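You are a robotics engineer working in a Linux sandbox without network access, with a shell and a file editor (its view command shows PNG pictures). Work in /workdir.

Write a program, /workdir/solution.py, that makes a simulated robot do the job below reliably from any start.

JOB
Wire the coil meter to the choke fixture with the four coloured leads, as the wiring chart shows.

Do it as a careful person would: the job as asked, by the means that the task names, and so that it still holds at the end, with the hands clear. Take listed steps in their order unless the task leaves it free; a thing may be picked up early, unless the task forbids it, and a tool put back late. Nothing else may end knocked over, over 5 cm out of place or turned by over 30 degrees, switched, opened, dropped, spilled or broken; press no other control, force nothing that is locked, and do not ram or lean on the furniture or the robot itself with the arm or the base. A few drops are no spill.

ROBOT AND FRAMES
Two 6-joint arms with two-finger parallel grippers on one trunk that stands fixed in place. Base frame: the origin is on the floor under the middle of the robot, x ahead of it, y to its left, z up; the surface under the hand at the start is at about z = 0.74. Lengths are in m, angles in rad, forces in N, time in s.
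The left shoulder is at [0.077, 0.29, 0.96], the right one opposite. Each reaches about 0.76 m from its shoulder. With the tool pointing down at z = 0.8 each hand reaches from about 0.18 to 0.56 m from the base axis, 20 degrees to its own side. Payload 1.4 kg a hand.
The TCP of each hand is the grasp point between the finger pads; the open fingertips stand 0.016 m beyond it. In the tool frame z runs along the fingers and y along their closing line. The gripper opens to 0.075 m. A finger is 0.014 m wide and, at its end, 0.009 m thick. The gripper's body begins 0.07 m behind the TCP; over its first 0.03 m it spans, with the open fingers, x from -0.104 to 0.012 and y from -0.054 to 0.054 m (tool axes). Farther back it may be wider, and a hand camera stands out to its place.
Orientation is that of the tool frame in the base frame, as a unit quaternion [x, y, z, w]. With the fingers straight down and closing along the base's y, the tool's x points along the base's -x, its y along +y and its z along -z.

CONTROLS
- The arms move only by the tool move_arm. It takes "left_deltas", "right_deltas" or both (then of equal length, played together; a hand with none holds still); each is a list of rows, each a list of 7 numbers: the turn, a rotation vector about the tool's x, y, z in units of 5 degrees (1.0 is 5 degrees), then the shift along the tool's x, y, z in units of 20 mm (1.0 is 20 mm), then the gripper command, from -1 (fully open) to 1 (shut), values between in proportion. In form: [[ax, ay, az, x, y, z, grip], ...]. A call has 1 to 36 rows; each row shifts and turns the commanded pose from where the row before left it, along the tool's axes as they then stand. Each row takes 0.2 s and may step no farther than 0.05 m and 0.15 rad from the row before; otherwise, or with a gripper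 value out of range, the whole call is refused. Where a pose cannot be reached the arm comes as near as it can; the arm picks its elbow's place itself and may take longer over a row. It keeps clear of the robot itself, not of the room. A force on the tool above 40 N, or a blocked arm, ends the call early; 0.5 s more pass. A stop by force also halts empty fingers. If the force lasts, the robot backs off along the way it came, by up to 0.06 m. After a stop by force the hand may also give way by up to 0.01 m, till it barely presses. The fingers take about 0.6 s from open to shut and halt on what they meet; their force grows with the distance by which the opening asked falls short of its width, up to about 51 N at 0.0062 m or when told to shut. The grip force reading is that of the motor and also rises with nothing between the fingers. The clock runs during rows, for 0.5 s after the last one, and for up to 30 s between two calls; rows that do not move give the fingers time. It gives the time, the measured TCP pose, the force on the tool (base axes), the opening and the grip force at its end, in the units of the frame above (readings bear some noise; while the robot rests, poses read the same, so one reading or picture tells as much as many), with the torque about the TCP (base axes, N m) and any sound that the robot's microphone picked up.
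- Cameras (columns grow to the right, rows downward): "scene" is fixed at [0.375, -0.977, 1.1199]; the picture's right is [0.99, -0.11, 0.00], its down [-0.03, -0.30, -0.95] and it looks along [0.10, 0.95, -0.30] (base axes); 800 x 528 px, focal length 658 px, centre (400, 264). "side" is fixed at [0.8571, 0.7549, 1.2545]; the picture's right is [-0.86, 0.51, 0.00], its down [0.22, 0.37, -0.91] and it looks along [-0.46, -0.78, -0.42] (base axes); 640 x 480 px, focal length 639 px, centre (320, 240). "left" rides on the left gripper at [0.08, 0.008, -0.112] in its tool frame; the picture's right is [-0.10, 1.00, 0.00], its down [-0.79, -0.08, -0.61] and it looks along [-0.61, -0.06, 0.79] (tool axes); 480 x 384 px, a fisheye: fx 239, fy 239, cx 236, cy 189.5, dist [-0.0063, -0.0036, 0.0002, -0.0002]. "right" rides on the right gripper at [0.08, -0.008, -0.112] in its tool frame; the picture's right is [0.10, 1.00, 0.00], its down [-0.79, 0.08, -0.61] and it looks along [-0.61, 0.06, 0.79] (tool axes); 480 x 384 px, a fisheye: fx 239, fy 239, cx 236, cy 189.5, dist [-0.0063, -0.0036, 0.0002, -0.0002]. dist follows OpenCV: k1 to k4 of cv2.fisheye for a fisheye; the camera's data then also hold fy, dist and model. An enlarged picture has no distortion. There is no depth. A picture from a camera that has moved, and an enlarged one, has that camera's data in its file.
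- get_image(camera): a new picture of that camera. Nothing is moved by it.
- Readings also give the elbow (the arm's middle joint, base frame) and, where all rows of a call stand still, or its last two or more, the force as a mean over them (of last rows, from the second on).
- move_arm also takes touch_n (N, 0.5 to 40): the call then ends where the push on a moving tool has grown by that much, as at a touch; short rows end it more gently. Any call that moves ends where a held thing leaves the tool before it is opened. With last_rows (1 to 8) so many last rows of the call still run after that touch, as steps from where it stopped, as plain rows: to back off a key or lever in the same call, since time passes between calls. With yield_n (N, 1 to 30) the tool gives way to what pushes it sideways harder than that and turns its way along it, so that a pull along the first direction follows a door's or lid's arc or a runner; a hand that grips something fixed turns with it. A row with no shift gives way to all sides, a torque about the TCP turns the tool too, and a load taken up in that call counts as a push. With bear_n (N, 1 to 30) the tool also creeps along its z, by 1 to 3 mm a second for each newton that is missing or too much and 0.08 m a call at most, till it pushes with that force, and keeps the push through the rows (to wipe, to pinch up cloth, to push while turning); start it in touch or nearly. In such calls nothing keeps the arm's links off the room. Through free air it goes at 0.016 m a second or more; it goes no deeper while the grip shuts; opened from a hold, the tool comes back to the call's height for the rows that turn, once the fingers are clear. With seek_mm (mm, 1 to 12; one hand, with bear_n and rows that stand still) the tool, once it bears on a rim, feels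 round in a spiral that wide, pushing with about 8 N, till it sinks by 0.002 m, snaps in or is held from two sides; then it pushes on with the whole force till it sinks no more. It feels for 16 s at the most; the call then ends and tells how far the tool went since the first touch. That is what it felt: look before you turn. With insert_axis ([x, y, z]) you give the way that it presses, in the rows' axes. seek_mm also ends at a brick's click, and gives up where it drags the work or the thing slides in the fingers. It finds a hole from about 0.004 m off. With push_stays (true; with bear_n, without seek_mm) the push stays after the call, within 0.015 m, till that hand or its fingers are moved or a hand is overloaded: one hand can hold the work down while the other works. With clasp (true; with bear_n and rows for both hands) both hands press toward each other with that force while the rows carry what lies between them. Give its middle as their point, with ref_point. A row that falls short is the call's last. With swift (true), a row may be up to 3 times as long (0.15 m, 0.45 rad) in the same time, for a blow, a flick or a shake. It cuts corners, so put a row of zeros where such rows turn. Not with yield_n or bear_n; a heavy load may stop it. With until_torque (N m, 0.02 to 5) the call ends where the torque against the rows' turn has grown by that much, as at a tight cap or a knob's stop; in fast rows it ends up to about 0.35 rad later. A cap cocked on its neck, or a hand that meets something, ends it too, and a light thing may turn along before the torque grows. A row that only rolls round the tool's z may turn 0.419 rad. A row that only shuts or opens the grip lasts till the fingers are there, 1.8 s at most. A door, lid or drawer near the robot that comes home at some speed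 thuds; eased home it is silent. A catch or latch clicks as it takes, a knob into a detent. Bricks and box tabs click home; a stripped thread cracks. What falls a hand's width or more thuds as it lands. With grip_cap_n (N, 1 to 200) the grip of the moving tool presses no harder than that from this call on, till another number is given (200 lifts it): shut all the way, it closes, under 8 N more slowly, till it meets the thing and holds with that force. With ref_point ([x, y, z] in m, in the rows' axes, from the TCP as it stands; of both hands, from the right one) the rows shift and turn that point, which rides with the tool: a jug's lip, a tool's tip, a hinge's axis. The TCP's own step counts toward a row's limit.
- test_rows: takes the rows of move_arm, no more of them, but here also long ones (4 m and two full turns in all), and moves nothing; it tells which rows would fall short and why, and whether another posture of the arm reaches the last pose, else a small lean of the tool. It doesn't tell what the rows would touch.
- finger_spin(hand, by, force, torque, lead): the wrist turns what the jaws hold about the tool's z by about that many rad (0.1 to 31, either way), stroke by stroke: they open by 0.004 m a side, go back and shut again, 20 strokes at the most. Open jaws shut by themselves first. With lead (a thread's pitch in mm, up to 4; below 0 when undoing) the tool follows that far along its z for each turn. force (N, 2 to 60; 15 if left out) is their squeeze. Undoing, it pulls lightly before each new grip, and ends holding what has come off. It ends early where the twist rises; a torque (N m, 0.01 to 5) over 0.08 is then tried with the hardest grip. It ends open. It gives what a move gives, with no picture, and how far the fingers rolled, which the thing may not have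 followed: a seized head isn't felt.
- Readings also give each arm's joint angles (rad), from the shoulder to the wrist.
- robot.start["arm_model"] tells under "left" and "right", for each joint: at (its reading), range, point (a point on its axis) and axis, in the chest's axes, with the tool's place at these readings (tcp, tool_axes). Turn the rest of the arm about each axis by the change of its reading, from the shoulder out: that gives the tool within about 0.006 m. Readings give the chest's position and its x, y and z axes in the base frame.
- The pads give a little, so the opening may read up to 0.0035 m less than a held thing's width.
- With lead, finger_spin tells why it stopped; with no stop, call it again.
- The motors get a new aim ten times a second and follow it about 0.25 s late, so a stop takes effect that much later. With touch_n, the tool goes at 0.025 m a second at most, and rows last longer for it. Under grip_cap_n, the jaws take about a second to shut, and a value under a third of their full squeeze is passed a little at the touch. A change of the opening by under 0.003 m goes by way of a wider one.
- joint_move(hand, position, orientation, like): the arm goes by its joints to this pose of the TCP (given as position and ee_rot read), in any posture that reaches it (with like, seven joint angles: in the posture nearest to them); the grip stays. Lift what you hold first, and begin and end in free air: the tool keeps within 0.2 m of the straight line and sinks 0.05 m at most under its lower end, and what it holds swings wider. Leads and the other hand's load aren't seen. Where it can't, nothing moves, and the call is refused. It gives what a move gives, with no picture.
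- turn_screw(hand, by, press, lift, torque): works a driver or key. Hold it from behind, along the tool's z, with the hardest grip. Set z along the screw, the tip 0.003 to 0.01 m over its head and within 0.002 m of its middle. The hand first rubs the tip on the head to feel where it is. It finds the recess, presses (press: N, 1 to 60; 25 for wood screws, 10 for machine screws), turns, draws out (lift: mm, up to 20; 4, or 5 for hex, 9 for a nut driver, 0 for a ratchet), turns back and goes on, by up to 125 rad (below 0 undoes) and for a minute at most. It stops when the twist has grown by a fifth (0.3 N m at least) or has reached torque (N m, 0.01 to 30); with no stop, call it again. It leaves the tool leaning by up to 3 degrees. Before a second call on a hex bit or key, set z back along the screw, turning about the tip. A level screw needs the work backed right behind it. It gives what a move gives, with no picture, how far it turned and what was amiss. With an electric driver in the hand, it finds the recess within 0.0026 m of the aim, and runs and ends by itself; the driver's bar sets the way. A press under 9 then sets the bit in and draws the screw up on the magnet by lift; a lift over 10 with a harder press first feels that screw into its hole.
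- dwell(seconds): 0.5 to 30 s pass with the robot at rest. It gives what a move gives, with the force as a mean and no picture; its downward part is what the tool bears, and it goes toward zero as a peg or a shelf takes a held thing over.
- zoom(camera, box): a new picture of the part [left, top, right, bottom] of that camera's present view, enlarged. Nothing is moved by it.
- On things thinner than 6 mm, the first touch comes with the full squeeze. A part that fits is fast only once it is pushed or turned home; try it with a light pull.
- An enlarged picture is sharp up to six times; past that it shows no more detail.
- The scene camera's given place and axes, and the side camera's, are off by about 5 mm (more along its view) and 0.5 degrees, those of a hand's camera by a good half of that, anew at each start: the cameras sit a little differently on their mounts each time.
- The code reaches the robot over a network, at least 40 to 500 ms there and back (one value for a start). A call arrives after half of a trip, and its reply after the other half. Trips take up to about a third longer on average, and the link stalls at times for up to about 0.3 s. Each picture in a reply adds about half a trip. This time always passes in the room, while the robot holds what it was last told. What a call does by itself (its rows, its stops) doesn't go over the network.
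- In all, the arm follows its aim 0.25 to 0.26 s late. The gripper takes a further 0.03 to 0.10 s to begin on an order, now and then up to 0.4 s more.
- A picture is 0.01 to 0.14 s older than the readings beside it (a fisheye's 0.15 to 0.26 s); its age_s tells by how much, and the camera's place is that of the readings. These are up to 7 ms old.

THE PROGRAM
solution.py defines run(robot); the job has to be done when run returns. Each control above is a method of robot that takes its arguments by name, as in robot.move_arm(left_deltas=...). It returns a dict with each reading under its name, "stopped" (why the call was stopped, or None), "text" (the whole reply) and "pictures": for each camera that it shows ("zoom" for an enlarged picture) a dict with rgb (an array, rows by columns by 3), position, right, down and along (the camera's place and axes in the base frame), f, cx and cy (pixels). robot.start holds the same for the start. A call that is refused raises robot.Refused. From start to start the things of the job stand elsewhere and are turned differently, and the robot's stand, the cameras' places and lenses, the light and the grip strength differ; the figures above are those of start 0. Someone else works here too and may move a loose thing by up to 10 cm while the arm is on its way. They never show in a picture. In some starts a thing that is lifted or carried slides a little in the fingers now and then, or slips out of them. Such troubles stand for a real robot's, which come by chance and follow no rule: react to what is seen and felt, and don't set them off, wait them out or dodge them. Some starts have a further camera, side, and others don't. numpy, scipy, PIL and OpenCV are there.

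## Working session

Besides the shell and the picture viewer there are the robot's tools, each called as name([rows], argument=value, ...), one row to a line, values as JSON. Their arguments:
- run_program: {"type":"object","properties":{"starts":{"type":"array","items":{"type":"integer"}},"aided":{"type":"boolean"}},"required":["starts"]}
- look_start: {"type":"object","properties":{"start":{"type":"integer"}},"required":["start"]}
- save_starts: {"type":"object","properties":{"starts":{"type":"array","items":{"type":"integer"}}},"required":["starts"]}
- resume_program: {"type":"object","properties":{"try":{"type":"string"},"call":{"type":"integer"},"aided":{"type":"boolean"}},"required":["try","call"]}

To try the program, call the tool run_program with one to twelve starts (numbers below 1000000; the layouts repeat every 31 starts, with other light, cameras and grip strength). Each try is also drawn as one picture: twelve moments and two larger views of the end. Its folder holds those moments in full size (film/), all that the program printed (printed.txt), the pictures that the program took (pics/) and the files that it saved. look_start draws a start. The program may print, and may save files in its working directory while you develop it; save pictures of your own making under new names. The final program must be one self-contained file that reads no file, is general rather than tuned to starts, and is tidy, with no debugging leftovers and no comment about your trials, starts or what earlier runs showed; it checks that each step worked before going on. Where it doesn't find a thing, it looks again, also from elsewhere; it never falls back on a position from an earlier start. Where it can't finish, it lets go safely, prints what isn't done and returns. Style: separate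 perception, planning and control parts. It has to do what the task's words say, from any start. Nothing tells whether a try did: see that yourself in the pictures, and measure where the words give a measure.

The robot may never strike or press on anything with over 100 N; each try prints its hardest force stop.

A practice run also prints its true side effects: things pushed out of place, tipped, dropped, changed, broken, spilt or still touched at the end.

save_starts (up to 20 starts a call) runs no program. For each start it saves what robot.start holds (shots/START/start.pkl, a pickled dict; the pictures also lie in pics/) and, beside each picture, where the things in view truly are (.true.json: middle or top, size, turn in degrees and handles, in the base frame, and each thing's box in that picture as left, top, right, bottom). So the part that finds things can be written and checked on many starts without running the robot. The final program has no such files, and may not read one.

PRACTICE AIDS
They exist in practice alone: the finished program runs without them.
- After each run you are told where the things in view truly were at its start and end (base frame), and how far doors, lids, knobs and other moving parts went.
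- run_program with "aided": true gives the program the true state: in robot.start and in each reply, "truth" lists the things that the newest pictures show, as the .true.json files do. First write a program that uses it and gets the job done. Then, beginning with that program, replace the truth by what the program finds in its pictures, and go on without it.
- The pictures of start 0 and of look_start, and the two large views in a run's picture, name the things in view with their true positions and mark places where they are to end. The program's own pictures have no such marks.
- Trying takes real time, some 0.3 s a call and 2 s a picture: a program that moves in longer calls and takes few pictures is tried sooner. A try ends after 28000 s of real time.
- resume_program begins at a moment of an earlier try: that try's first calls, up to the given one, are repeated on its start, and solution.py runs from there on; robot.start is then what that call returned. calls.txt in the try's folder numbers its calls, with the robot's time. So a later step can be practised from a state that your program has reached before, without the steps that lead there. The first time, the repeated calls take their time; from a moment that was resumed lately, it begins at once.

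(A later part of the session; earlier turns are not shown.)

```bash
cd /workdir; cat src/p00_head.py src/p05_chain.py src/p10_view.py src/p20_panels.py
```

```text
"""Wire the coil meter to the choke fixture with four leads, as the wiring chart shows."""
import copy
import functools
import itertools
from collections import namedtuple

import cv2
import numpy as np
from scipy.cluster.hierarchy import fclusterdata
from scipy.sparse.csgraph import dijkstra
from scipy.spatial.distance import cdist
from scipy.spatial.transform import Rotation

cv2.setNumThreads(1)

# ======================================================================
# Geometry
# ======================================================================

UP = np.array([0.0, 0.0, 1.0])


def unit(v):
    return v / (np.linalg.norm(v, axis=-1, keepdims=True) + 1e-12)


def rotation(vector):
    """Rotation matrix of a rotation vector."""
    return cv2.Rodrigues(np.asarray(vector, float))[0]


def rotation_vector(matrix):
    return Rotation.from_matrix(matrix).as_rotvec()


def nearest_rotation(matrix):
    u, _, vt = np.linalg.svd(np.asarray(matrix, float))
    return u @ vt


def turn_onto(a, b):
    """The smallest rotation that takes the direction a to the direction b."""
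    axis = np.cross(a, b)
    return rotation(unit(axis) * np.arctan2(np.linalg.norm(axis), np.dot(a, b)))


def angle_between(a, b):
    return float(np.arccos(np.clip(np.dot(unit(a), unit(b)), -1.0, 1.0)))


def heading(v):
    return float(np.arctan2(v[1], v[0]))


def bearing(angle):
    """The level unit vector with this heading."""
    return np.array([np.cos(angle), np.sin(angle), 0.0])


def wrap(angle):
    return (angle + np.pi) % (2 * np.pi) - np.pi


class Pose:
    """A rigid placement: position p and axes R (as columns)."""

    def __init__(self, p, R=None):
        self.p = np.array(p, float)
        self.R = np.eye(3) if R is None else np.array(R, float)

    def __matmul__(self, other):
        return Pose(self.apply(other.p), self.R @ other.R)

    def apply(self, points):
        return np.asarray(points) @ self.R.T + self.p

    def local(self, points):
        return (np.asarray(points) - self.p) @ self.R

    def inverse(self):
        return Pose(-self.p @ self.R, self.R.T)

    def shifted(self, shift):
        return Pose(self.p + shift, self.R)

    def turned(self, turn, about):
        return Pose(about + turn @ (self.p - about), turn @ self.R)

    def towards(self, other, share):
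        turn = rotation(share * rotation_vector(other.R @ self.R.T))
        return Pose(self.p + share * (other.p - self.p), turn @ self.R)

    def gap(self, other):
        """Distance and angle to another pose."""
        return (float(np.linalg.norm(other.p - self.p)),
                float(np.linalg.norm(rotation_vector(other.R @ self.R.T))))




# ======================================================================
# Geometry: the arm's joints
# ======================================================================

class Chain:
    """Kinematics of one arm: a swivel, three parallel hinges and two crossing wrist axes."""

    SQUARE = np.array([0, 0, np.pi / 2, 0, np.pi / 2, 0])

    def __init__(self, model, chest):
        used = [i for i, (low, high) in enumerate(model["range"]) if high > low]
        self.limits = np.array(model["range"], float)[used]
        self.zero = np.array(model["at"], float)[used]
        self.points = chest.apply(np.array(model["point"], float)[used])
        self.axes = unit(np.array(model["axis"], float)[used]) @ chest.R.T
        self.tool = chest @ Pose(model["tcp"], nearest_rotation(np.array(model["tool_axes"]).T))
        self.tool, self.points, self.axes = self.links(self.SQUARE)
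        self.zero = self.SQUARE
        self.points[:, 1] = self.points[0, 1]
        self.axes = np.round(self.axes)
        self.crossing = np.array([self.points[4, 0], self.points[0, 1], self.points[5, 2]])

    def links(self, q):
        """The tool's pose, and a point on each joint's axis with that axis."""
        moved, points, axes = Pose(np.zeros(3)), [], []
        for point, axis, angle in zip(self.points, self.axes, q - self.zero):
            points.append(moved.apply(point))
            axes.append(moved.R @ axis)
            moved = moved.turned(rotation(axes[-1] * angle), points[-1])
        return moved @ self.tool, np.array(points), np.array(axes)

    def pose(self, q):
        return self.links(q)[0]

    def jacobian(self, q, point):
        """How a point on the tool shifts, and how the tool turns, with each joint."""
        _, points, axes = self.links(q)
        return np.vstack([np.cross(axes, point - points).T, axes.T])

    def angles(self, pose):
        """Joint angles for a pose, elbow up; out of reach the elbow comes out straight."""
        def planar(v):
            return complex(v[2], v[0])

        swivel, shoulder, elbow, wrist = self.points[:4]
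        turn = pose.R @ self.tool.R.T
        crossing = pose.p + turn @ (self.crossing - self.tool.p)
        q1 = heading(crossing - swivel) * self.axes[0, 2]
        undo = rotation(-q1 * self.axes[0])
        hinge, sideways, roll = self.axes[3:]
        pointing, across = undo @ turn @ roll, (undo @ turn).T @ hinge
        q5 = np.arcsin(np.clip(pointing @ np.cross(sideways, roll), -1, 1))
        q6 = np.arctan2(np.cross(across, hinge) @ roll, across @ hinge)
        pitch = np.angle(planar(pointing) / planar(roll))
        reach = (planar(undo @ (crossing - swivel) + swivel - shoulder)
                 - np.exp(1j * pitch) * planar(self.crossing - wrist))
        upper, fore = planar(elbow - shoulder), planar(wrist - elbow)
        cosine = (abs(reach) ** 2 - abs(upper) ** 2 - abs(fore) ** 2) / (2 * abs(upper * fore))
        q3 = np.arccos(np.clip(cosine, -1, 1)) - np.angle(fore / upper)
        q2 = np.angle(reach / (upper + np.exp(1j * q3) * fore))
        return self.zero + [q1, q2, q3, wrap(pitch - q2 - q3), q5, q6]
# ======================================================================
# Perception: pictures
# ======================================================================

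class View:
    """A picture with its camera model; the camera's axes are right, down, along."""

    def __init__(self, data):
        axes = np.transpose([data["right"], data["down"], data["along"]])
        self.pose = Pose(data["position"], nearest_rotation(axes))
        self.f = float(data["f"])
        self.focal = np.array([self.f, data.get("fy", self.f)], float)
        self.centre = np.array([data["cx"], data["cy"]], float) - 0.5
        self.fisheye = np.array(data["dist"], float) if data.get("model") == "fisheye" else None
        self.rgb = np.asarray(data["rgb"], np.float32)
        self.green = np.ascontiguousarray(self.rgb[..., 1])
        self.size = np.array(self.rgb.shape[1::-1])

    def placed(self, pose):
        view = copy.copy(self)
        view.pose = pose
        return view

    def _stretch(self, angle):
        k, a = self.fisheye, angle * angle
        return 1 + a * (k[0] + a * (k[1] + a * (k[2] + a * k[3])))

    def project(self, points):
        q = self.pose.local(points)
        if self.fisheye is None:
            plane = q[..., :2] / np.maximum(q[..., 2:], 1e-4)
        else:
            radius = np.linalg.norm(q[..., :2], axis=-1, keepdims=True) + 1e-12
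            angle = np.minimum(np.arctan2(radius, q[..., 2:]), 1.8)
            plane = q[..., :2] / radius * angle * self._stretch(angle)
        return plane * self.focal + self.centre

    def rays(self, pixels):
        plane = (np.asarray(pixels, float) - self.centre) / self.focal
        if self.fisheye is None:
            q = np.concatenate([plane, np.ones_like(plane[..., :1])], -1)
        else:
            radius = np.linalg.norm(plane, axis=-1, keepdims=True) + 1e-12
            angle = radius
            for _ in range(4):
                angle = radius / self._stretch(angle)
            q = np.concatenate([plane / radius * np.sin(angle), np.cos(angle)], -1)
        return unit(q) @ self.pose.R.T

    def on_level(self, pixels, height):
        rays = self.rays(pixels)
        return self.pose.p + rays * (height - self.pose.p[2]) / np.minimum(rays[..., 2:], -0.02)

    def shows(self, pixels, margin=2):
        return np.all((pixels >= margin) & (pixels <= self.size - 1 - margin), axis=-1)

    def scale_at(self, point):
        """Pixels per metre at a point."""
        q = self.pose.local(point)
        return self.f / (np.linalg.norm(q) if self.fisheye is not None else max(q[2], 1e-3))


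def sample(image, pixels):
    """Values of an image at a two-dimensional array of pixel positions."""
    pixels = np.asarray(pixels, np.float32)
    return cv2.remap(image, pixels[..., 0], pixels[..., 1], cv2.INTER_LINEAR,
                     borderMode=cv2.BORDER_REPLICATE)


class Plan:
    """A view redrawn as a map of one level: columns run along x, rows along y."""

    def __init__(self, view, height, cell):
        grid = np.stack(np.meshgrid(*[np.linspace(0, n - 1, 25) for n in view.size]), axis=-1)
        reach = 1.25 * (view.pose.p[2] - height)
        seen = np.clip(view.on_level(grid, height), view.pose.p - reach, view.pose.p + reach)
        xs, ys = (np.arange(seen[..., k].min(), seen[..., k].max() + cell, cell) for k in (0, 1))
        self.cell = cell
        self.points = np.stack([*np.meshgrid(xs, ys), np.full((len(ys), len(xs)), height)], -1)
        self.pixels = view.project(self.points)
        self.valid = view.shows(self.pixels)

    def of(self, image):
        return sample(image, self.pixels)


def peaks(score, apart, least):
    """Cells of the local maxima of a score, best first."""
    size = 2 * int(apart) + 1
    cells = np.argwhere((score >= cv2.dilate(score, np.ones((size, size)))) & (score > least))
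    return sorted(map(tuple, cells), key=lambda cell: -score[cell])


def edge_normals(view, points, tangents, rising):
    """Where modelled edges lie in a view, and their normals there towards the rising side."""
    pixels = view.project(points)
    normals = unit(view.project(points + 1e-4 * tangents) - pixels)[:, ::-1] * [1, -1]
    side = np.sum((view.project(points + 1e-4 * rising) - pixels) * normals, axis=1)
    return pixels, normals * np.where(side < 0, -1, 1)[:, None]


def find_edges(image, pixels, normals, reach):
    """The clearest rise in value along each normal: its offset and its height."""
    offsets = np.arange(-reach - 2, reach + 2.01, 0.5)
    profile = sample(image, pixels[:, None] + offsets[None, :, None] * normals[:, None])
    rise = cv2.GaussianBlur(profile[:, 2:] - profile[:, :-2], (7, 1), 1.3)
    offsets = offsets[1:-1]
    favour = np.exp(-0.5 * (offsets / (reach + 1.0)) ** 2)
    best = np.argmax((rise * favour)[:, 2:-2], axis=1) + 2
    rows = np.arange(len(best))
    for _ in range(2):
        best = np.clip(best + np.argmax([rise[rows, best + k] for k in (-1, 0, 1)], axis=0) - 1,
                       1, len(offsets) - 2)
    before, peak, after = (rise[rows, best + k] for k in (-1, 0, 1))
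    fine = np.clip(0.5 * (after - before) / np.maximum(2 * peak - before - after, 1e-6), -1, 1)
    is_peak = (peak >= before) & (peak >= after)
    return offsets[best] + 0.5 * fine, np.where(is_peak, np.maximum(peak, 0), 0)


Fit = namedtuple("Fit", "pose met doubt")


def fit_outline(view, image, outline, guess, spread, reaches, least_rise):
    """Move a modelled thing until its outline lies on the picture's edges.

    outline(pose) gives points, their tangents, the directions in which the image's value
    rises, and weights. spread is the doubt in the guess: three shifts and
    three turns along the thing's own axes. The result tells which points met an edge, and
    the covariance that is left.
    """
    pose, stiffness = guess, 1 / np.asarray(spread) ** 2
    for reach in reaches:
        points, tangents, rising, weights = outline(pose)
        pixels, normals = edge_normals(view, points, tangents, rising)
        offsets, rise = find_edges(image, pixels, normals, reach)
        trust = weights * view.shows(pixels) * np.clip(rise / least_rise - 0.5, 0, 1)

        moves = [np.tile(axis, (len(points), 1)) for axis in pose.R.T]
        moves += [np.cross(axis, points - pose.p) for axis in pose.R.T]
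        slopes = np.stack([np.sum((view.project(points + 1e-5 * m) - pixels) * normals, axis=1)
                           for m in moves], axis=1) / 1e-5
        drift = np.r_[(pose.p - guess.p) @ pose.R, rotation_vector(pose.R @ guess.R.T) @ pose.R]
        left = offsets
        for tolerance in reach * np.array([1.0, 0.6, 0.4, 0.3]) + 0.15:
            w = trust / (1 + (left / tolerance) ** 2) ** 2 / max(tolerance, 0.7) ** 2
            doubt = np.linalg.inv((slopes.T * w) @ slopes + np.diag(stiffness))
            step = doubt @ (slopes.T @ (w * offsets) - stiffness * drift)
            left = offsets - slopes @ step
        pose = pose @ Pose(step[:3], rotation(step[3:]))
    return Fit(pose, (trust > 0.3 * weights) & (weights > 0) & (np.abs(left) < 1.2), doubt)


# ======================================================================
# Perception: letters and digits
# ======================================================================

def glyph_shape(ink):
    blurred = cv2.GaussianBlur(np.asarray(ink, np.float32), (0, 0), 0.6).ravel()
    return unit(blurred - blurred.mean())


def font(*rows):
    return {name: glyph_shape([[".+#".index(c) for c in row.split()[i]] for row in rows])
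            for i, name in enumerate("ABCDE12345")}


LABEL_FONT = font(
    "...##... ######.. ..+###+. #####+.. #######+ ..+##... .+####+. .+####+. ....##+. .######.",
    "..+##+.. #######. .######+ #######. #######+ +####... +######+ +######+ ...+##+. +##+++#.",
    "..####.. ##...+#+ +#+...## ##...##+ ##...... #+.##... ##+..+## +#+..### ...###+. +#+.....",
    "..#++#.. ##...+#+ ##...... ##....## ##...... ...##... .....+## .....+#+ ..##+#+. +#+.....",
    "..#+.#.. ##+++##. ##...... ##....## ##++.++. ...##... .....##+ ...+###. .+#.+#+. +######.",
    ".+#..#+. ######+. ##...... ##....## #######. ...##... ....###. ...+###. .+#.+#+. ###++###",
    ".##++##. ##...+#+ ##...... ##....## ##+++++. ...##... ..+##+.. .....##+ ##..+#+. .....+##",
    ".######. ##....## ##....++ ##....## ##...... ...##... .+##.... .+....## ######## ......##",
    "+#+..+#+ ##....## +##...## ##...##+ ##...... ...##... +##..... ##+..+## ++++###+ ##+..+##",
    "##....## #######+ .######. #######. ######## +++####+ ######## +######+ .....#+. +######+",
    "##....## ######+. ..+###.. #####+.. ######## ######## ######## ..####+. .....#+. .+####..")
CHART_FONT = font(
    ".+####+. +#####+. .+####+. +#####+. +######+ ...+#### .+####+. .+####+. ...####. +######+",
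    ".+####+. #######+ +######+ +######+ +######+ +####### +######+ +######+ ..#####. +######+",
    ".######. ###..##+ ###..### +##..### +###.... ######## ###+.### ###..### ..#####. +##.....",
    ".##+###. ###..##+ ###..### +##..### +###.... ...##### ###..### +++..### .+##+##. +#####+.",
    ".##++##. #######. ###..... +##..### +####++. ...##### ....+##+ ...+###+ .##++##. +######+",
    ".##++##. #######. ###..... +##..### +######+ ...##### ....###. ...####. .##.+##. +##..###",
    "+##+.##+ ###..##+ ###..... +##..### +###+... ...##### ..+###.. .....### +##.+##. .....###",
    "+###+##+ ###..### ###..### +##..### +###.... ...##### .+###... ###..### ###+###+ ###..###",
    "+######+ ###..##+ ###..### +##+.### +###.... ...##### .###.... ###..### ######## ###.+###",
    "###..### #######+ +######+ +######+ +######+ ...##### ######## +######+ ....###. +######+",
    "+#+..+## +#####+. .+####+. +#####+. +######+ ...##### ######## .+####+. ....+##. .+####+.")


def read_glyph(patch, shapes, names):
    """Likeness, from -1 to 1, of the dark mark amid a light upright patch to each name."""
    dark, light = np.percentile(patch, [3, 85])
    ink = np.clip((light - patch) / max(light - dark, 1.0), 0, 1).astype(np.float32)
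    count, _, stats, middles = cv2.connectedComponentsWithStats(np.uint8(ink > 0.45))
    if count < 2 or dark > 0.8 * light:
        return np.zeros(len(names))
    off_centre = np.linalg.norm(middles[1:] / patch.shape[::-1] - 0.5, axis=1)
    left, top, width, height, _ = stats[1 + np.argmax(stats[1:, 4] * np.exp(-12 * off_centre ** 2))]
    mark = cv2.resize(ink[top:top + height, left:left + width], (8, 11),
                      interpolation=cv2.INTER_AREA)
    return np.array([glyph_shape(mark) @ shapes[name] for name in names])


# ======================================================================
# Perception: the meter and the fixture
# ======================================================================

BENCH = 0.74
SOCKET_PITCH = 0.036
LABEL_X, LABEL_HALF = -0.025, 0.009
BOX_FRONT, BOX_BACK, BOX_HALF = -0.0375, 0.1075, 0.098

# A box's frame: origin in the middle socket, x to its back, y to its left, z up.
# plate is the depth of its name plate's middle; part is the low and high corner of what stands on it.
BoxKind = namedtuple("BoxKind", "name sockets top plate part")
METER = BoxKind("meter", "ABCDE", BENCH + 0.048, 0.023, ((0.0675, -BOX_HALF, 0), (BOX_BACK, BOX_HALF, 0.06)))
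FIXTURE = BoxKind("fixture", "12345", BENCH + 0.034, 0.016, ((0.04, -0.072, 0), (0.1, 0.072, 0.03)))
KINDS = (METER, FIXTURE)


def socket_place(index):
    return np.array([0.0, (2 - index) * SOCKET_PITCH, 0.0])


def on_bench(point):
    return np.array([point[0], point[1], BENCH])


def nearest_foot(box, point):
    """The point of a box's footprint that is nearest to a point."""
    x, y, _ = box.local(point)
    return on_bench(box.apply([np.clip(x, BOX_FRONT, BOX_BACK), np.clip(y, -BOX_HALF, BOX_HALF), 0]))


def panel_edges():
    """Edges of the labels and socket rings: points, tangents, and the way to the light side."""
    edges = []
    for index in range(5):
        socket = socket_place(index)
        for out in map(bearing, np.arange(4) * np.pi / 2):
            along = np.cross(UP, out)
            edges += [(socket + [LABEL_X, 0, 0] + LABEL_HALF * out + s * along, along, -out)
                      for s in np.linspace(-0.0065, 0.0065, 6)]
        for radius, side, count in ((0.0085, 1, 24), (0.00525, -1, 12)):
            edges += [(socket + radius * out, np.cross(UP, out), side * out)
                      for out in map(bearing, np.arange(count) * 2 * np.pi / count)]
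    return np.array(edges).transpose(1, 0, 2)


def plate_edges(kind):
    """Edges of the name plate on a box's front, in the same form."""
    middle, left = np.array([BOX_FRONT, 0, -kind.plate]), np.array([0.0, 1.0, 0.0])
    edges = [(middle + s * left + side * 0.008 * UP, left, -side * UP)
             for side in (-1, 1) for s in np.linspace(-0.05, 0.05, 20)]
    edges += [(middle + side * 0.055 * left + s * UP, UP, -side * left)
              for side in (-1, 1) for s in np.linspace(-0.005, 0.005, 6)]
    return np.array(edges).transpose(1, 0, 2)


PANEL_EDGES = panel_edges()
BOX_EDGES = {kind: np.concatenate([PANEL_EDGES, plate_edges(kind)], axis=1) for kind in KINDS}
BoxSighting = namedtuple("BoxSighting", "pose met doubt")


def edge_directions(image):
    """Unit gradients of an image, faded out where it is flat."""
    smooth = cv2.GaussianBlur(image, (0, 0), 0.8)
    slopes = np.dstack([cv2.Sobel(smooth, cv2.CV_32F, 1, 0), cv2.Sobel(smooth, cv2.CV_32F, 0, 1)])
    return slopes / (np.linalg.norm(slopes, axis=2, keepdims=True) + 30)


def match_edges(directions, pixels, normals):
    """How well a pattern of edges fits at each place of its origin."""
    corner = np.minimum(np.floor(pixels.min(axis=0)), 0).astype(int)
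    cells = np.round(pixels - corner).astype(int)
    pattern = np.zeros((*(np.maximum(cells.max(axis=0), -corner)[::-1] + 1), 2), np.float32)
    np.add.at(pattern, (cells[:, 1], cells[:, 0]), normals / len(cells))
    return sum(cv2.filter2D(directions[..., k], -1, pattern[..., k], anchor=tuple(map(int, -corner)),
                            borderType=cv2.BORDER_CONSTANT) for k in (0, 1))


def panel_guesses(view, kind):
    """Likely poses of rows of five sockets anywhere in a view from above."""
    plan = Plan(view, kind.top, 0.0016)
    directions = edge_directions(plan.of(view.green)) * plan.valid[..., None]
    points, _, rising = np.split(PANEL_EDGES, 5, axis=1)[2]
    best, trials = np.zeros(plan.valid.shape, np.float32), np.zeros((*plan.valid.shape, 2))
    for rough in np.radians(np.arange(-48, 49, 12)):
        turn = rotation(rough * UP)
        single = match_edges(directions, (points @ turn.T)[:, :2] / plan.cell,
                             (rising @ turn.T)[:, :2])
        single = 0.1 * (single + cv2.dilate(single, np.ones((3, 3))))
        for yaw in rough + np.radians([-4.5, -1.5, 1.5, 4.5]):
            for scale in (0.88, 0.92, 0.96, 1.0, 1.04, 1.08, 1.13):
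                step = bearing(yaw + np.pi / 2)[1::-1] * SOCKET_PITCH * scale / plan.cell
                score = sum(np.roll(single, np.round(k * step).astype(int), (0, 1))
                            for k in range(-2, 3))
                trials[score > best] = yaw, scale
                best = np.maximum(best, score)
    for cell in peaks(best, 0.03 / plan.cell, 0.2)[:5]:
        yaw, scale = trials[cell]
        yield Pose(view.pose.p + (plan.points[cell] - view.pose.p) / scale, rotation(yaw * UP))


def align_box(view, kind, guess, reach):
    """Shift a box's expected pose across the view, by up to reach, to where its edges are."""
    points, tangents, rising = BOX_EDGES[kind]
    pixels, normals = edge_normals(view, guess.apply(points), tangents @ guess.R.T,
                                   rising @ guess.R.T)
    shown = view.shows(pixels, -40)
    if shown.sum() < 30:
        return guess
    shrink = min(1.0, 1500 / view.scale_at(guess.p))
    directions = edge_directions(cv2.resize(view.green, None, fx=shrink, fy=shrink,
                                            interpolation=cv2.INTER_AREA))
    middle = np.clip(np.round(pixels[shown].mean(axis=0)), 0, view.size - 1)
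    rows, columns = np.indices(directions.shape[:2])
    distance = np.hypot(columns / shrink - middle[0], rows / shrink - middle[1])
    favour = 1 - 0.3 * (distance / (reach * view.scale_at(guess.p))) ** 4
    best, result = 0, guess
    for roll in np.radians([0, -1.5, 1.5, -3, 3]):
        turn = rotation(roll * UP)[:2, :2]
        for scale in (1.0, 0.97, 1.03):
            spread = (pixels[shown] - middle) @ turn.T * scale
            score = np.maximum(match_edges(directions, spread * shrink, normals[shown]), 0) * favour
            if score.max() > best:
                best = score.max()
                place = (np.array(np.unravel_index(score.argmax(), score.shape)[::-1]) + 0.5)
                rays = view.rays(spread + place / shrink - 0.5)
                swing = Rotation.align_vectors(rays, view.rays(pixels[shown]))[0].as_matrix()
                result = guess.turned(swing, view.pose.p)
                result.p = view.pose.p + (result.p - view.pose.p) / scale
    return result


def fit_box(view, kind, guess):
    """Fit a box to the edges of a view; met counts the edge points that were found."""
    points, tangents, rising = BOX_EDGES[kind]

    def outline(pose):
        eye = pose.local(view.pose.p)
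        faces = np.where(points[:, 2] < 0, eye[0] < BOX_FRONT - 0.03, eye[2] > 0.004)
        return pose.apply(points), tangents @ pose.R.T, rising @ pose.R.T, faces.astype(float)

    coarse = np.clip(0.003 * view.scale_at(guess.p), 2.5, 6)
    fit = fit_outline(view, view.green, outline, guess, [0.02] * 3 + [0.08] * 3,
                      [coarse, coarse, 0.75 * coarse, 2, 2, 1.5, 1.5], 4)
    return BoxSighting(fit.pose, int(fit.met.sum()), fit.doubt)


def labels_agree(view, kind, pose):
    """How many labels read as they should, less those that read as another one."""
    across, down = np.meshgrid(*[np.linspace(0.008, -0.008, 48)] * 2)
    label = np.stack([down + LABEL_X, across, 0 * down], axis=-1)
    votes = 0
    for index in range(5):
        pixels = view.project(pose.apply(label + socket_place(index)))
        if view.shows(pixels).all():
            likeness = read_glyph(sample(view.green, pixels), LABEL_FONT, kind.sockets)
            if likeness.max() > 0.6:
                votes += 1 if likeness.argmax() == index else -1
    return votes


def kind_by_colour(view, pose):
    """The meter is teal and much darker than its labels; the fixture is light grey."""
    between = [socket_place(k + 0.5) + [x, 0, 0] for k in range(4) for x in (-0.025, -0.01, 0.005)]
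    body = np.median(sample(view.rgb, view.project(pose.apply([between])))[0], axis=0)
    return METER if body[0] < 0.72 * body[1] else FIXTURE


def find_box(view, kind):
    """Search a whole view from above for a box; it may be out by a socket or two."""
    found = [fit_box(view, kind, guess) for guess in panel_guesses(view, kind)
             if kind_by_colour(view, guess) is kind]
    return max((seen for seen in found if seen.met > 150), key=lambda seen: seen.met, default=None)


def measure_box(view, kind, guess, reach):
    """Fit a box near its expected pose, with the labels telling which socket is which."""
    first = fit_box(view, kind, align_box(view, kind, guess, reach))
    for shift in (0, 1, -1, 2, -2):
        pose = first.pose @ Pose([0, shift * SOCKET_PITCH, 0])
        if first.met > 60 and labels_agree(view, kind, pose) >= 1:
            return fit_box(view, kind, pose) if shift else first
    return None


def mat_points(view):
    """Where a view from above shows the bench's mat, which fills most of its middle."""
    plan = Plan(view, BENCH, 0.008)
    r, g, b = np.log(np.moveaxis(plan.of(cv2.GaussianBlur(view.rgb, (0, 0), 1.5)), -1, 0) + 10)
    shade = np.stack([(g + b) / 2 - r, b - g, 0.12 * g], axis=-1)
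    middle = np.linalg.norm(plan.pixels - view.centre, axis=-1) < 0.3 * view.size[1]
    alike = plan.valid & (np.abs(shade - np.median(shade[middle], axis=0)).max(axis=-1) < 0.065)
    _, patches = cv2.connectedComponents(cv2.morphologyEx(np.uint8(alike), cv2.MORPH_OPEN, np.ones((3, 3))),
                                         connectivity=4)
    return plan.points[np.isin(patches, patches[middle & (patches > 0)])]
```

```bash
cd /workdir; cat src/p30_plugs.py src/p40_chart.py src/p45_estimate.py
```

```text
# ======================================================================
# Perception: the fingers
# ======================================================================

# A finger's outline as its camera sees it: tool x, distance out from the pad, tool z.
FINGER_CORNERS = 1e-3 * np.array([[7.6, 15.95, -36.2], [5.9, 7.47, -11.35], [6.2, 2.58, 14.8],
                                  [6.2, 0, 14.8], [-6.7, 0, 14.8], [-28, 0, -15.2]])
FINGERTIP, FINGER_HALF = 0.0148, 0.0065
Fingers = namedtuple("Fingers", "pose width")


def finger_profile(z):
    """How thick a finger is, and how far back along the tool's x it reaches, at the tool's z."""
    return (np.interp(z, [-0.036, -0.011, FINGERTIP], [0.016, 0.0076, 0.0026]),
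            np.interp(z, [-0.054, -0.015, FINGERTIP], [-0.095, -0.028, -FINGER_HALF]))


def behind_fingers(fingers, eye, points, margin=0.0008):
    lines = points[:, None] + np.linspace(0, 0.045, 31)[:, None] * unit(eye - points)[:, None]
    x, y, z = np.moveaxis(fingers.pose.local(lines), -1, 0)
    out, (thick, rear) = np.abs(y) - fingers.width / 2, finger_profile(z)
    return np.any((out > -margin) & (out < thick + margin) & (x > rear - margin)
                  & (x < FINGER_HALF + margin) & (z < FINGERTIP + margin), axis=1)


def finger_edges(opening):
    edges = []
    for side in (-1, 1):
        corners = (FINGER_CORNERS + [0, opening / 2, 0]) * [1, side, 1]
        for k, count, out in ((0, 16, (0, side, 0)), (1, 16, (0, side, 0)), (2, 3, (0, 0, 1)),
                              (4, 16, (0, -side, 0))):
            run = corners[k + 1] - corners[k]
            edges += [(corners[k] + share * run, unit(run), out)
                      for share in np.linspace(0, 1, count + 4)[2:-2]]
    return np.array(edges).transpose(1, 0, 2)


def locate_camera(view, opening):
    """Where a hand camera truly sits, from its view of the fingers (all in the tool frame)."""
    points, tangents, rising = finger_edges(opening)
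    image = 50 * np.log(view.rgb.max(axis=2) + 15)
    _, normals = edge_normals(view, points, tangents, rising)
    ahead, sideways = unit(-view.pose.p), np.array([0.0, 1.0, 0.0])
    grid = np.stack(np.meshgrid(np.arange(-18, 19, 2), *[np.arange(-12, 13)] * 2), axis=-1)
    shifts = 1e-3 * grid.reshape(-1, 3) @ [ahead, np.cross(ahead, sideways), sideways]
    pixels = view.project(points + shifts[:, None])
    smooth = cv2.GaussianBlur(image, (0, 0), 1.5)
    contrast = sample(smooth, pixels + 2.5 * normals) - sample(smooth, pixels - 2.5 * normals)
    guess = Pose(shifts[np.clip(contrast, -20, 20).mean(axis=1).argmax()])
    fit = fit_outline(view, image,
                      lambda pose: (pose.apply(points), tangents, rising, np.ones(len(points))),
                      guess, [0.01] * 3 + [1e-5] * 3, [4, 3, 2, 1.5], 4)
    return view.pose.p - fit.pose.p if fit.met.mean() > 0.55 else None


# ======================================================================
# Perception: the plugs
# ======================================================================

# A plug's frame: origin amid its body, z along the pin, y level or along the closing line.
PLUG_RADIUS, PLUG_HALF, SLEEVE_LENGTH, PIN_LENGTH = 0.0065, 0.015, 0.01, 0.014
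COLOURS = ("red", "yellow", "blue", "green")

# What is known of a plug: its pose, the covariance of three shifts and three turns along its
# own axes, and the share of its outline that was last seen.
Track = namedtuple("Track", "pose doubt seen")


def expected(pose, shifts, turns):
    """A track from a pose and the doubt in it: three shifts, and the turns about x and y."""
    return Track(pose, np.diag(np.r_[shifts, turns, 1e-3] ** 2), 0.0)


def widened(track, shifts, turns):
    return track._replace(doubt=track.doubt + expected(track.pose, shifts, turns).doubt)


def tint(rgb, colour):
    """How strongly pixels have a lead's colour: about 50 on the lead, under 10 elsewhere."""
    r, g, b = np.moveaxis(rgb, -1, 0)
    excess = {"red": r - np.maximum(g, b) - 1.5 * np.maximum(g - b, 0),
              "yellow": np.minimum(r, g) - b - np.abs(r - g),
              "blue": b - np.maximum(r, g),
              "green": 1.3 * (g - np.maximum(r, b))}[colour]
    return (100 * np.maximum(excess, 0) / (np.maximum(np.maximum(r, g), b) + 15)).astype(np.float32)


def coloured(rgb, colour):
    """From 0 to 1: whether pixels belong to a lead of this colour."""
    return np.clip((tint(rgb, colour) - 12) / 16, 0, 1)


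def lying_plug(place, pin_heading, pitch=0.0):
    """The pose of a plug on its side, with x upwards and the pin raised by pitch."""
    pin = bearing(pin_heading)
    return Pose(place, np.column_stack([UP, np.cross(pin, UP), pin]) @ rotation([0, pitch, 0]))


def levelled(plug):
    return lying_plug(plug.p, heading(plug.R[:, 2]))


def upright_plug(socket, azimuth, gap):
    """The pose of a plug whose body is by gap over a socket, with x against the azimuth."""
    back = -bearing(azimuth)
    return Pose(socket + (gap + PLUG_HALF) * UP, np.column_stack([back, np.cross(-UP, back), -UP]))


def tip_of(plug):
    return plug.apply([0, 0, PLUG_HALF + PIN_LENGTH])


def plug_edges():
    """A plug's outline as seen from its x side: points, tangents and the way into the plug."""
    edges = []
    for across in np.array([[0, -1.0, 0], [0, 1.0, 0]]):
        edges += [(PLUG_RADIUS * across + z * UP, UP, -across)
                  for z in np.linspace(-0.9, 0.9, 20) * PLUG_HALF]
        edges += [(across * (0.004 - 0.0012 * share) - (PLUG_HALF + share * SLEEVE_LENGTH) * UP,
                   UP, -across) for share in np.linspace(0.25, 0.85, 6)]
        for end, shares in ((1, np.linspace(0.42, 0.8, 7)), (-1, np.linspace(0.68, 0.8, 4))):
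            for share in shares:
                out = share * across + [np.sqrt(1 - share ** 2), 0, 0]
                edges.append((0.92 * PLUG_RADIUS * out + end * PLUG_HALF * UP, np.cross(UP, out),
                              -end * UP))
    return np.array(edges).transpose(1, 0, 2)


PLUG_EDGES = plug_edges()


def plug_outline(eye, pose, fingers):
    """A plug's outline from an eye; parts hidden by its body or the fingers weigh nothing."""
    x, y, z = pose.local(eye)
    edges = PLUG_EDGES.copy()
    along = edges[0, :, 2]
    edges[:, along * z > 0, 0] *= -1
    beyond = (-along - PLUG_HALF) * np.hypot(x, y)
    shown = (beyond <= 0) | (beyond > 0.95 * PLUG_RADIUS * abs(z))
    points, tangents, rising = edges @ (pose.R @ rotation(np.arctan2(y, x) * UP)).T
    if fingers is not None:
        shown &= ~behind_fingers(fingers, eye, points + pose.p)
    return points + pose.p, tangents, rising, shown.astype(float)


def likely_turns(view, track):
    """Turns about a plug's x and y that its doubt allows and that look different, with their cost."""
    pose, spread = track.pose, np.sqrt(np.diag(track.doubt)[3:5])
    ranges = [0.1 * np.arange(-n, n + 1) for n in np.minimum(30 * spread, [31, 13]).astype(int)]
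    turns = np.array(list(itertools.product(*ranges)))
    costs = np.sum((turns / spread) ** 2, axis=1)
    turns, costs = turns[np.argsort(costs)], np.sort(costs)
    axes = pose.R @ Rotation.from_euler("XY", turns).as_matrix()
    looks = (view.project(pose.p + 0.02 * axes[..., 2]) - view.project(pose.p)) / view.scale_at(pose.p)
    _, firsts = np.unique(np.round(looks / 0.0018), axis=0, return_index=True)
    return [(axes[k], costs[k]) for k in firsts if costs[k] < 10]


def search_plug(view, image, track, fingers):
    """The pose within a track's doubt at which a plug's outline fits the image best.

    Colour behind the tail, and none before the pin, tell the two ends apart.
    """
    pose, scale = track.pose, view.scale_at(track.pose.p)
    middle, cell = view.project(pose.p), max(scale / 900, 1)
    slopes = (view.project(pose.apply(1e-4 * np.eye(3))) - middle).T / 1e-4
    spread = slopes @ track.doubt[:3, :3] @ slopes.T + cell ** 2 * np.eye(2)
    reach, size = int(3 * np.sqrt(spread.diagonal().max()) / cell), int(0.05 * scale / cell)
    grid = cell * np.stack(np.meshgrid(*[np.arange(-reach - size, reach + size + 1)] * 2), axis=-1)
    patch = sample(cv2.GaussianBlur(image, (0, 0), 0.4 * cell), middle + grid)
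    layers = np.array([*np.moveaxis(edge_directions(patch), -1, 0), np.clip(patch / 40, 0, 1)])
    windows = np.lib.stride_tricks.sliding_window_view(layers, (2 * reach + 1,) * 2, axis=(1, 2))
    offsets = grid[size:-size, size:-size]
    far = np.sum(offsets @ np.linalg.inv(spread) * offsets, axis=-1)
    penalty = np.float32(0.008 * far + (far > 10))
    marks = np.outer([-1, 1], np.linspace(0.024, 0.033, 4)).ravel()

    def gather(layer, pixels, weights):
        cells = np.clip(np.round((pixels - middle) / cell).astype(int) + size, 0, 2 * size)
        return np.tensordot(np.float32(weights), windows[layer, cells[:, 1], cells[:, 0]], 1)

    best, result = 0.2, None
    for axes, cost in likely_turns(view, track):
        points, tangents, rising, shown = plug_outline(view.pose.p, Pose(pose.p, axes), fingers)
        if shown.sum() < 16:
            continue
        pixels, normals = edge_normals(view, points, tangents, rising)
        score = (sum(gather(k, pixels, normals[:, k] * shown / shown.sum()) for k in (0, 1))
                 + gather(2, view.project(pose.p + np.outer(marks, axes[:, 2])), -0.04 * np.sign(marks))
                 - penalty - 0.008 * cost)
        if score.max() > best:
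            best, offset = score.max(), offsets.reshape(-1, 2)[score.argmax()]
            shift = track.doubt[:3, :3] @ slopes.T @ np.linalg.solve(spread, offset)
            result = Pose(pose.apply(shift), axes)
    return result


def sight_plug(view, colour, track, fingers=None, least=0.55):
    """A track improved by what a view shows; None if less than least of the outline is there."""
    image = np.minimum(tint(view.rgb, colour), 60)
    guess = search_plug(view, image, track, fingers)
    if guess is None:
        return None
    wide = max(2.5, 0.0018 * view.scale_at(guess.p))
    loose = np.clip(np.sqrt(np.diag(track.doubt)), [0.001] * 3 + [0.03, 0.03, 0], [0.01] * 3 + [0.2] * 3)
    fit = fit_outline(view, image, lambda pose: plug_outline(view.pose.p, pose, fingers), guess, loose,
                      [wide, 0.7 * wide, max(0.4 * wide, 2.2), 2.2], 2.0)
    seen = fit.met.sum() / max(plug_outline(view.pose.p, fit.pose, fingers)[3].sum(), 20)

    ray = fit.pose.local(view.pose.p)
    across = unit(np.cross(ray, UP))
    noise = 4 * fit.doubt + np.diag([0.0003] * 3 + [0.012] * 3) ** 2
    noise[:3, :3] += 0.03 ** 2 * np.outer(ray, ray)
    noise[3:, 3:] += 0.25 ** 2 * np.outer(across, across)
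    change = np.eye(6)
    change[:3, :3] = fit.pose.R.T @ track.pose.R
    doubt = change @ track.doubt @ change.T
    x, y, z = track.pose.R.T @ fit.pose.R[:, 2]
    miss = np.r_[(fit.pose.p - track.pose.p) @ fit.pose.R, np.arctan2(-y, z), np.arcsin(x), 0]
    kept = noise @ np.linalg.inv(doubt + noise)
    back = -kept @ miss
    note("sight", colour, seen, int(fit.met.sum()), miss * [1e3, 1e3, 1e3, 57.3, 57.3, 0], back * [1e3, 1e3, 1e3, 57.3, 57.3, 0])  # DEV
    if seen < least:
        return None
    return Track(fit.pose @ Pose(back[:3], rotation(back[3:])), kept @ doubt, seen)


def thick_spots(view, colour):
    """Rays to where a view from above shows a lead's colour as thick as a plug, thickest first."""
    plan = Plan(view, BENCH + PLUG_RADIUS, 0.0016)
    mask = plan.of(coloured(view.rgb, colour)) * plan.valid
    narrow, wide = (cv2.GaussianBlur(mask, (0, 0), blur / plan.cell) for blur in (0.005, 0.016))
    cells = peaks(np.where(wide < 0.6, narrow + 0.3 * wide, 0), 0.01 / plan.cell, 0.55)
    return [unit(plan.points[cell] - view.pose.p) for cell in cells[:8]]


def plug_near(view, colour, place, depth_doubt, pitch_doubt, least):
    """The plug, lying any way round, whose middle a view shows at about this place; or None."""
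    prior = expected(lying_plug(place, 0), [0.003] * 3, [3, pitch_doubt])
    ray = unit(prior.pose.local(view.pose.p))
    prior.doubt[:3, :3] += depth_doubt ** 2 * np.outer(ray, ray)
    return sight_plug(view, colour, prior, least=least)


def cable_points(view, colour):
    """Where a view from above shows a lead, as points on the bench; the lens's coloured rim is left out."""
    pixels = np.argwhere(coloured(view.rgb, colour) > 0.4)[:, ::-1]
    points = view.on_level(pixels[np.linalg.norm(pixels - view.centre, axis=1) < 1.04 * view.f], BENCH)
    return 0.004 * np.unique(np.round(points / 0.004), axis=0)


def cable_runs(points, plugs):
    """The unbroken runs of cable points that lead away from some plugs."""
    near = points[np.linalg.norm(points - plugs[0], axis=1) < 0.36]
    labels = fclusterdata(np.vstack([plugs, near])[:, :2], 0.013, "distance")
    return [run for label in set(labels[:len(plugs)]) if len(run := near[labels[len(plugs):] == label])]


def cable_holds(points, end):
    """Where a cable lies straight and alone, posed like a plug pointing to its end, and how far that is."""
    points = points[np.linalg.norm(points - end, axis=1) < 0.22]
    if not len(points):
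        return
    apart = cdist(points, points)
    ways = dijkstra(apart * (apart < 0.013), indices=np.linalg.norm(points - end, axis=1).argmin())
    for way in np.arange(0.06, 0.2, 0.015):
        k = np.abs(ways - way).argmin()
        around = apart[k] < 0.02
        if abs(ways[k] - way) < 0.005 and around.sum() > 7 and np.ptp(ways[around]) < 0.06:
            middle = points[around].mean(axis=0)
            hold = lying_plug(middle + PLUG_RADIUS * UP, heading(ways[around] @ (middle - points[around])))
            if np.abs(hold.local(points[around])[:, 1]).max() < 0.008:
                yield hold, way


def cable_at(view, colour, hold):
    """A hold on a cable, shifted sideways to where a close view shows the cable; or None."""
    points = view.on_level(np.argwhere(coloured(view.rgb, colour) > 0.5)[:, ::-1], BENCH + 0.003)
    _, aside, along = hold.local(points).T
    aside = aside[(np.abs(aside) < 0.02) & (np.abs(along) < 0.008)]
    return hold.shifted(np.median(aside) * hold.R[:, 1]) if len(aside) > 20 else None


def leads_beside(view, plug, opening):
    """Whether fingers with this opening would come down on some lead beside a plug."""
    across = np.outer([-1, 1], opening / 2 + np.array([0, 0.002, 0.004])).ravel()
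    places = np.stack(np.meshgrid([-0.003], across, np.linspace(-0.018, 0.008, 9)), axis=-1)
    rgb = sample(view.rgb, view.project(plug.apply(places[:, 0])))
    return max(coloured(rgb, colour).max() for colour in COLOURS) > 0.6


def standing_gap(view, colour, socket, fingers=None):
    """How far the body of the plug in a socket is above the panel; None if there is none."""
    plug = upright_plug(socket, heading(socket - view.pose.p), 0.003)
    track = sight_plug(view, colour, expected(plug, [0.0004, 0.0008, 0.004], [0.02, 0.02]), fingers, 0.45)
    return None if track is None else track.pose.p[2] - PLUG_HALF - socket[2]


def distinct(tracks):
    """The tracks that are not None, and of those that show the same plug only the first."""
    kept = []
    for track in filter(None, tracks):
        if all(np.linalg.norm(track.pose.p - other.pose.p) > 0.011 for other in kept):
            kept.append(track)
    return kept


# ======================================================================
# Perception: the wiring chart
# ======================================================================

def bar_candidates(view, colour):
    """End points of the largest long, straight patches of a colour."""
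    count, labels, stats, _ = cv2.connectedComponentsWithStats(
        np.uint8(coloured(view.rgb, colour) > 0.6))
    bars = []
    for k in 1 + np.argsort(-stats[1:, 4])[:5]:
        pixels = np.argwhere(labels == k)[:, ::-1]
        middle = pixels.mean(axis=0)
        if len(pixels) > 60:
            _, spread, axes = np.linalg.svd(pixels - middle, full_matrices=False)
            along = (pixels - middle) @ axes[0]
            if 4 * spread[1] < spread[0] < 20 * spread[1]:
                bars.append(np.array([pixels[along < along.min() + 2].mean(axis=0),
                                      pixels[along > along.max() - 2].mean(axis=0)]))
    return bars


def find_chart(view):
    """The chart's colours from the top down, and a map from (share of a bar, row) to rays.

    The rays are given in a level frame that looks towards the chart: right, down, ahead.
    """
    best, least = None, 0.06
    for bars in itertools.product(*[bar_candidates(view, colour) for colour in COLOURS]):
        rays = view.rays(np.array(bars))
        ahead = unit(rays.mean(axis=(0, 1)))
        right = unit(np.cross(ahead, UP))
        frame = np.array([right, np.cross(ahead, right), ahead])
        flat = rays @ frame.T
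        flat = flat[..., :2] / np.maximum(flat[..., 2:], 0.05)
        flat = np.array([bar[np.argsort(bar[:, 0])] for bar in flat])
        order = np.argsort(flat[..., 1].mean(axis=1))
        grid = np.array([(end, row) for row in range(4) for end in (0, 1)], float)
        warp, _ = cv2.findHomography(flat[order].reshape(-1, 2), grid)
        if warp is not None and abs(np.linalg.det(warp)) > 1e-9:
            misses = cv2.perspectiveTransform(flat[order].reshape(1, -1, 2), warp)[0] - grid
            error = np.abs(misses * [1, 0.25]).max()
            if error < least:
                warp = np.linalg.inv(warp)
                warp *= np.sign(warp[2] @ [0.5, 1.5, 1])
                best, least = ([COLOURS[k] for k in order], frame.T @ warp), error
    return best


def chart_pixels(view, warp, shares, rows):
    share, row = np.meshgrid(shares, rows)
    return view.project(view.pose.p + unit(np.stack([share, row, 0 * row + 1], axis=-1) @ warp.T))


def chart_extent(view):
    """The middle and the size of the chart's table in a picture, in pixels; or None."""
    chart = find_chart(view)
    if chart is None:
        return None
    corners = chart_pixels(view, chart[1], [-0.45, 1.45], [-0.9, 3.9]).reshape(-1, 2)
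    return (corners.min(axis=0) + corners.max(axis=0)) / 2, np.ptp(corners, axis=0).max()


def read_chart(view):
    """For each colour, the index of its socket on the meter and on the fixture; or None."""
    chart = find_chart(view)
    if chart is None:
        return None
    colours, warp = chart
    wiring = {colour: {} for colour in colours}
    for kind, share in ((METER, -0.19), (FIXTURE, 1.18)):
        for row, colour in enumerate(colours):
            pixels = chart_pixels(view, warp, share + np.linspace(-0.11, 0.11, 64),
                                  row + np.linspace(-0.5, 0.5, 64))
            likeness = read_glyph(sample(view.green, pixels), CHART_FONT, kind.sockets)
            second, first = np.sort(likeness)[-2:]
            if first < 0.75 or first < second + 0.1 or not view.shows(pixels[32, 32]):
                return None
            wiring[colour][kind] = int(likeness.argmax())
        if len({ends[kind] for ends in wiring.values()}) < len(colours):
            return None
    return wiring


# ======================================================================
# Perception: where the hands and the boxes truly are
# ======================================================================

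class Estimate:
    """A Kalman filter for the offset in each joint's reading and for the place of each box.

    The boxes stand level and at known heights, so every sighting of one also tells how the
    hand that saw it is truly placed.
    """

    SLOTS = {"left": np.arange(0, 6), "right": np.arange(6, 12),
             METER: np.arange(12, 15), FIXTURE: np.arange(15, 18)}

    def __init__(self):
        self.state, self.doubt, self.found = np.zeros(18), np.eye(18), set()

    def add_arm(self, side, chain, reading):
        shift = chain.jacobian(reading, chain.pose(reading).p)[:3]
        self.doubt[np.ix_(*[self.SLOTS[side]] * 2)] = np.linalg.inv(
            np.eye(6) / 0.05 ** 2 + shift.T @ shift / 0.008 ** 2)

    def loosen(self):
        """Trust earlier sightings less, as of a box that has stood tilted on a lead."""
        self.doubt += 0.01 ** 2 * np.eye(18)

    def offsets(self, side):
        return self.state[self.SLOTS[side]]

    def box(self, kind):
        x, y, yaw = self.state[self.SLOTS[kind]]
        return Pose([x, y, kind.top], rotation(yaw * UP))

    def observe(self, side, chain, reading, kind, sighting):
        """Take in a sighting, given in the tool frame; False if it cannot be true."""
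        arm, box = self.SLOTS[side], self.SLOTS[kind]
        for moved in (False, True)[kind not in self.found:]:
            prior, doubt = self.state.copy(), self.doubt.copy()
            doubt[arm, arm] += 0.001 ** 2
            doubt[box, box] += np.array([0.0004, 0.0004, 0.003]) ** 2
            if moved:
                seen = chain.pose(reading + prior[arm]) @ sighting.pose
                prior[box] = *seen.p[:2], heading(seen.R[:, 0])
                doubt[box], doubt[:, box] = 0, 0
                doubt[box, box] = 1
            state = prior
            for _ in range(3):
                seen = chain.pose(reading + state[arm]) @ sighting.pose
                x, y, yaw = state[box]
                miss = np.r_[[x, y, kind.top] - seen.p, rotation_vector(rotation(yaw * UP) @ seen.R.T)]
                slopes = np.zeros((6, 18))
                slopes[:, arm] = chain.jacobian(reading + state[arm], seen.p)
                slopes[[0, 1, 5], box] = -1
                axes = np.kron(np.eye(2), seen.R)
                noise = (9 * axes @ sighting.doubt @ axes.T + np.diag([0.0007] * 3 + [0.004] * 3) ** 2
                         + 0.002 ** 2 * slopes[:, arm] @ slopes[:, arm].T)
                surprise = miss + slopes @ (state - prior)
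                weight = np.linalg.inv(slopes @ doubt @ slopes.T + noise)
                gain = doubt @ slopes.T @ weight
                state = prior + gain @ surprise
            note("observe", side, kind.name, moved, sighting.met, miss * 1e3, surprise @ weight @ surprise, state[arm] * 57.3, state[box])  # DEV
            if surprise @ weight @ surprise < 35:
                self.state, self.doubt = state, doubt - gain @ slopes @ doubt
                self.found.add(kind)
                return True
        return False
```

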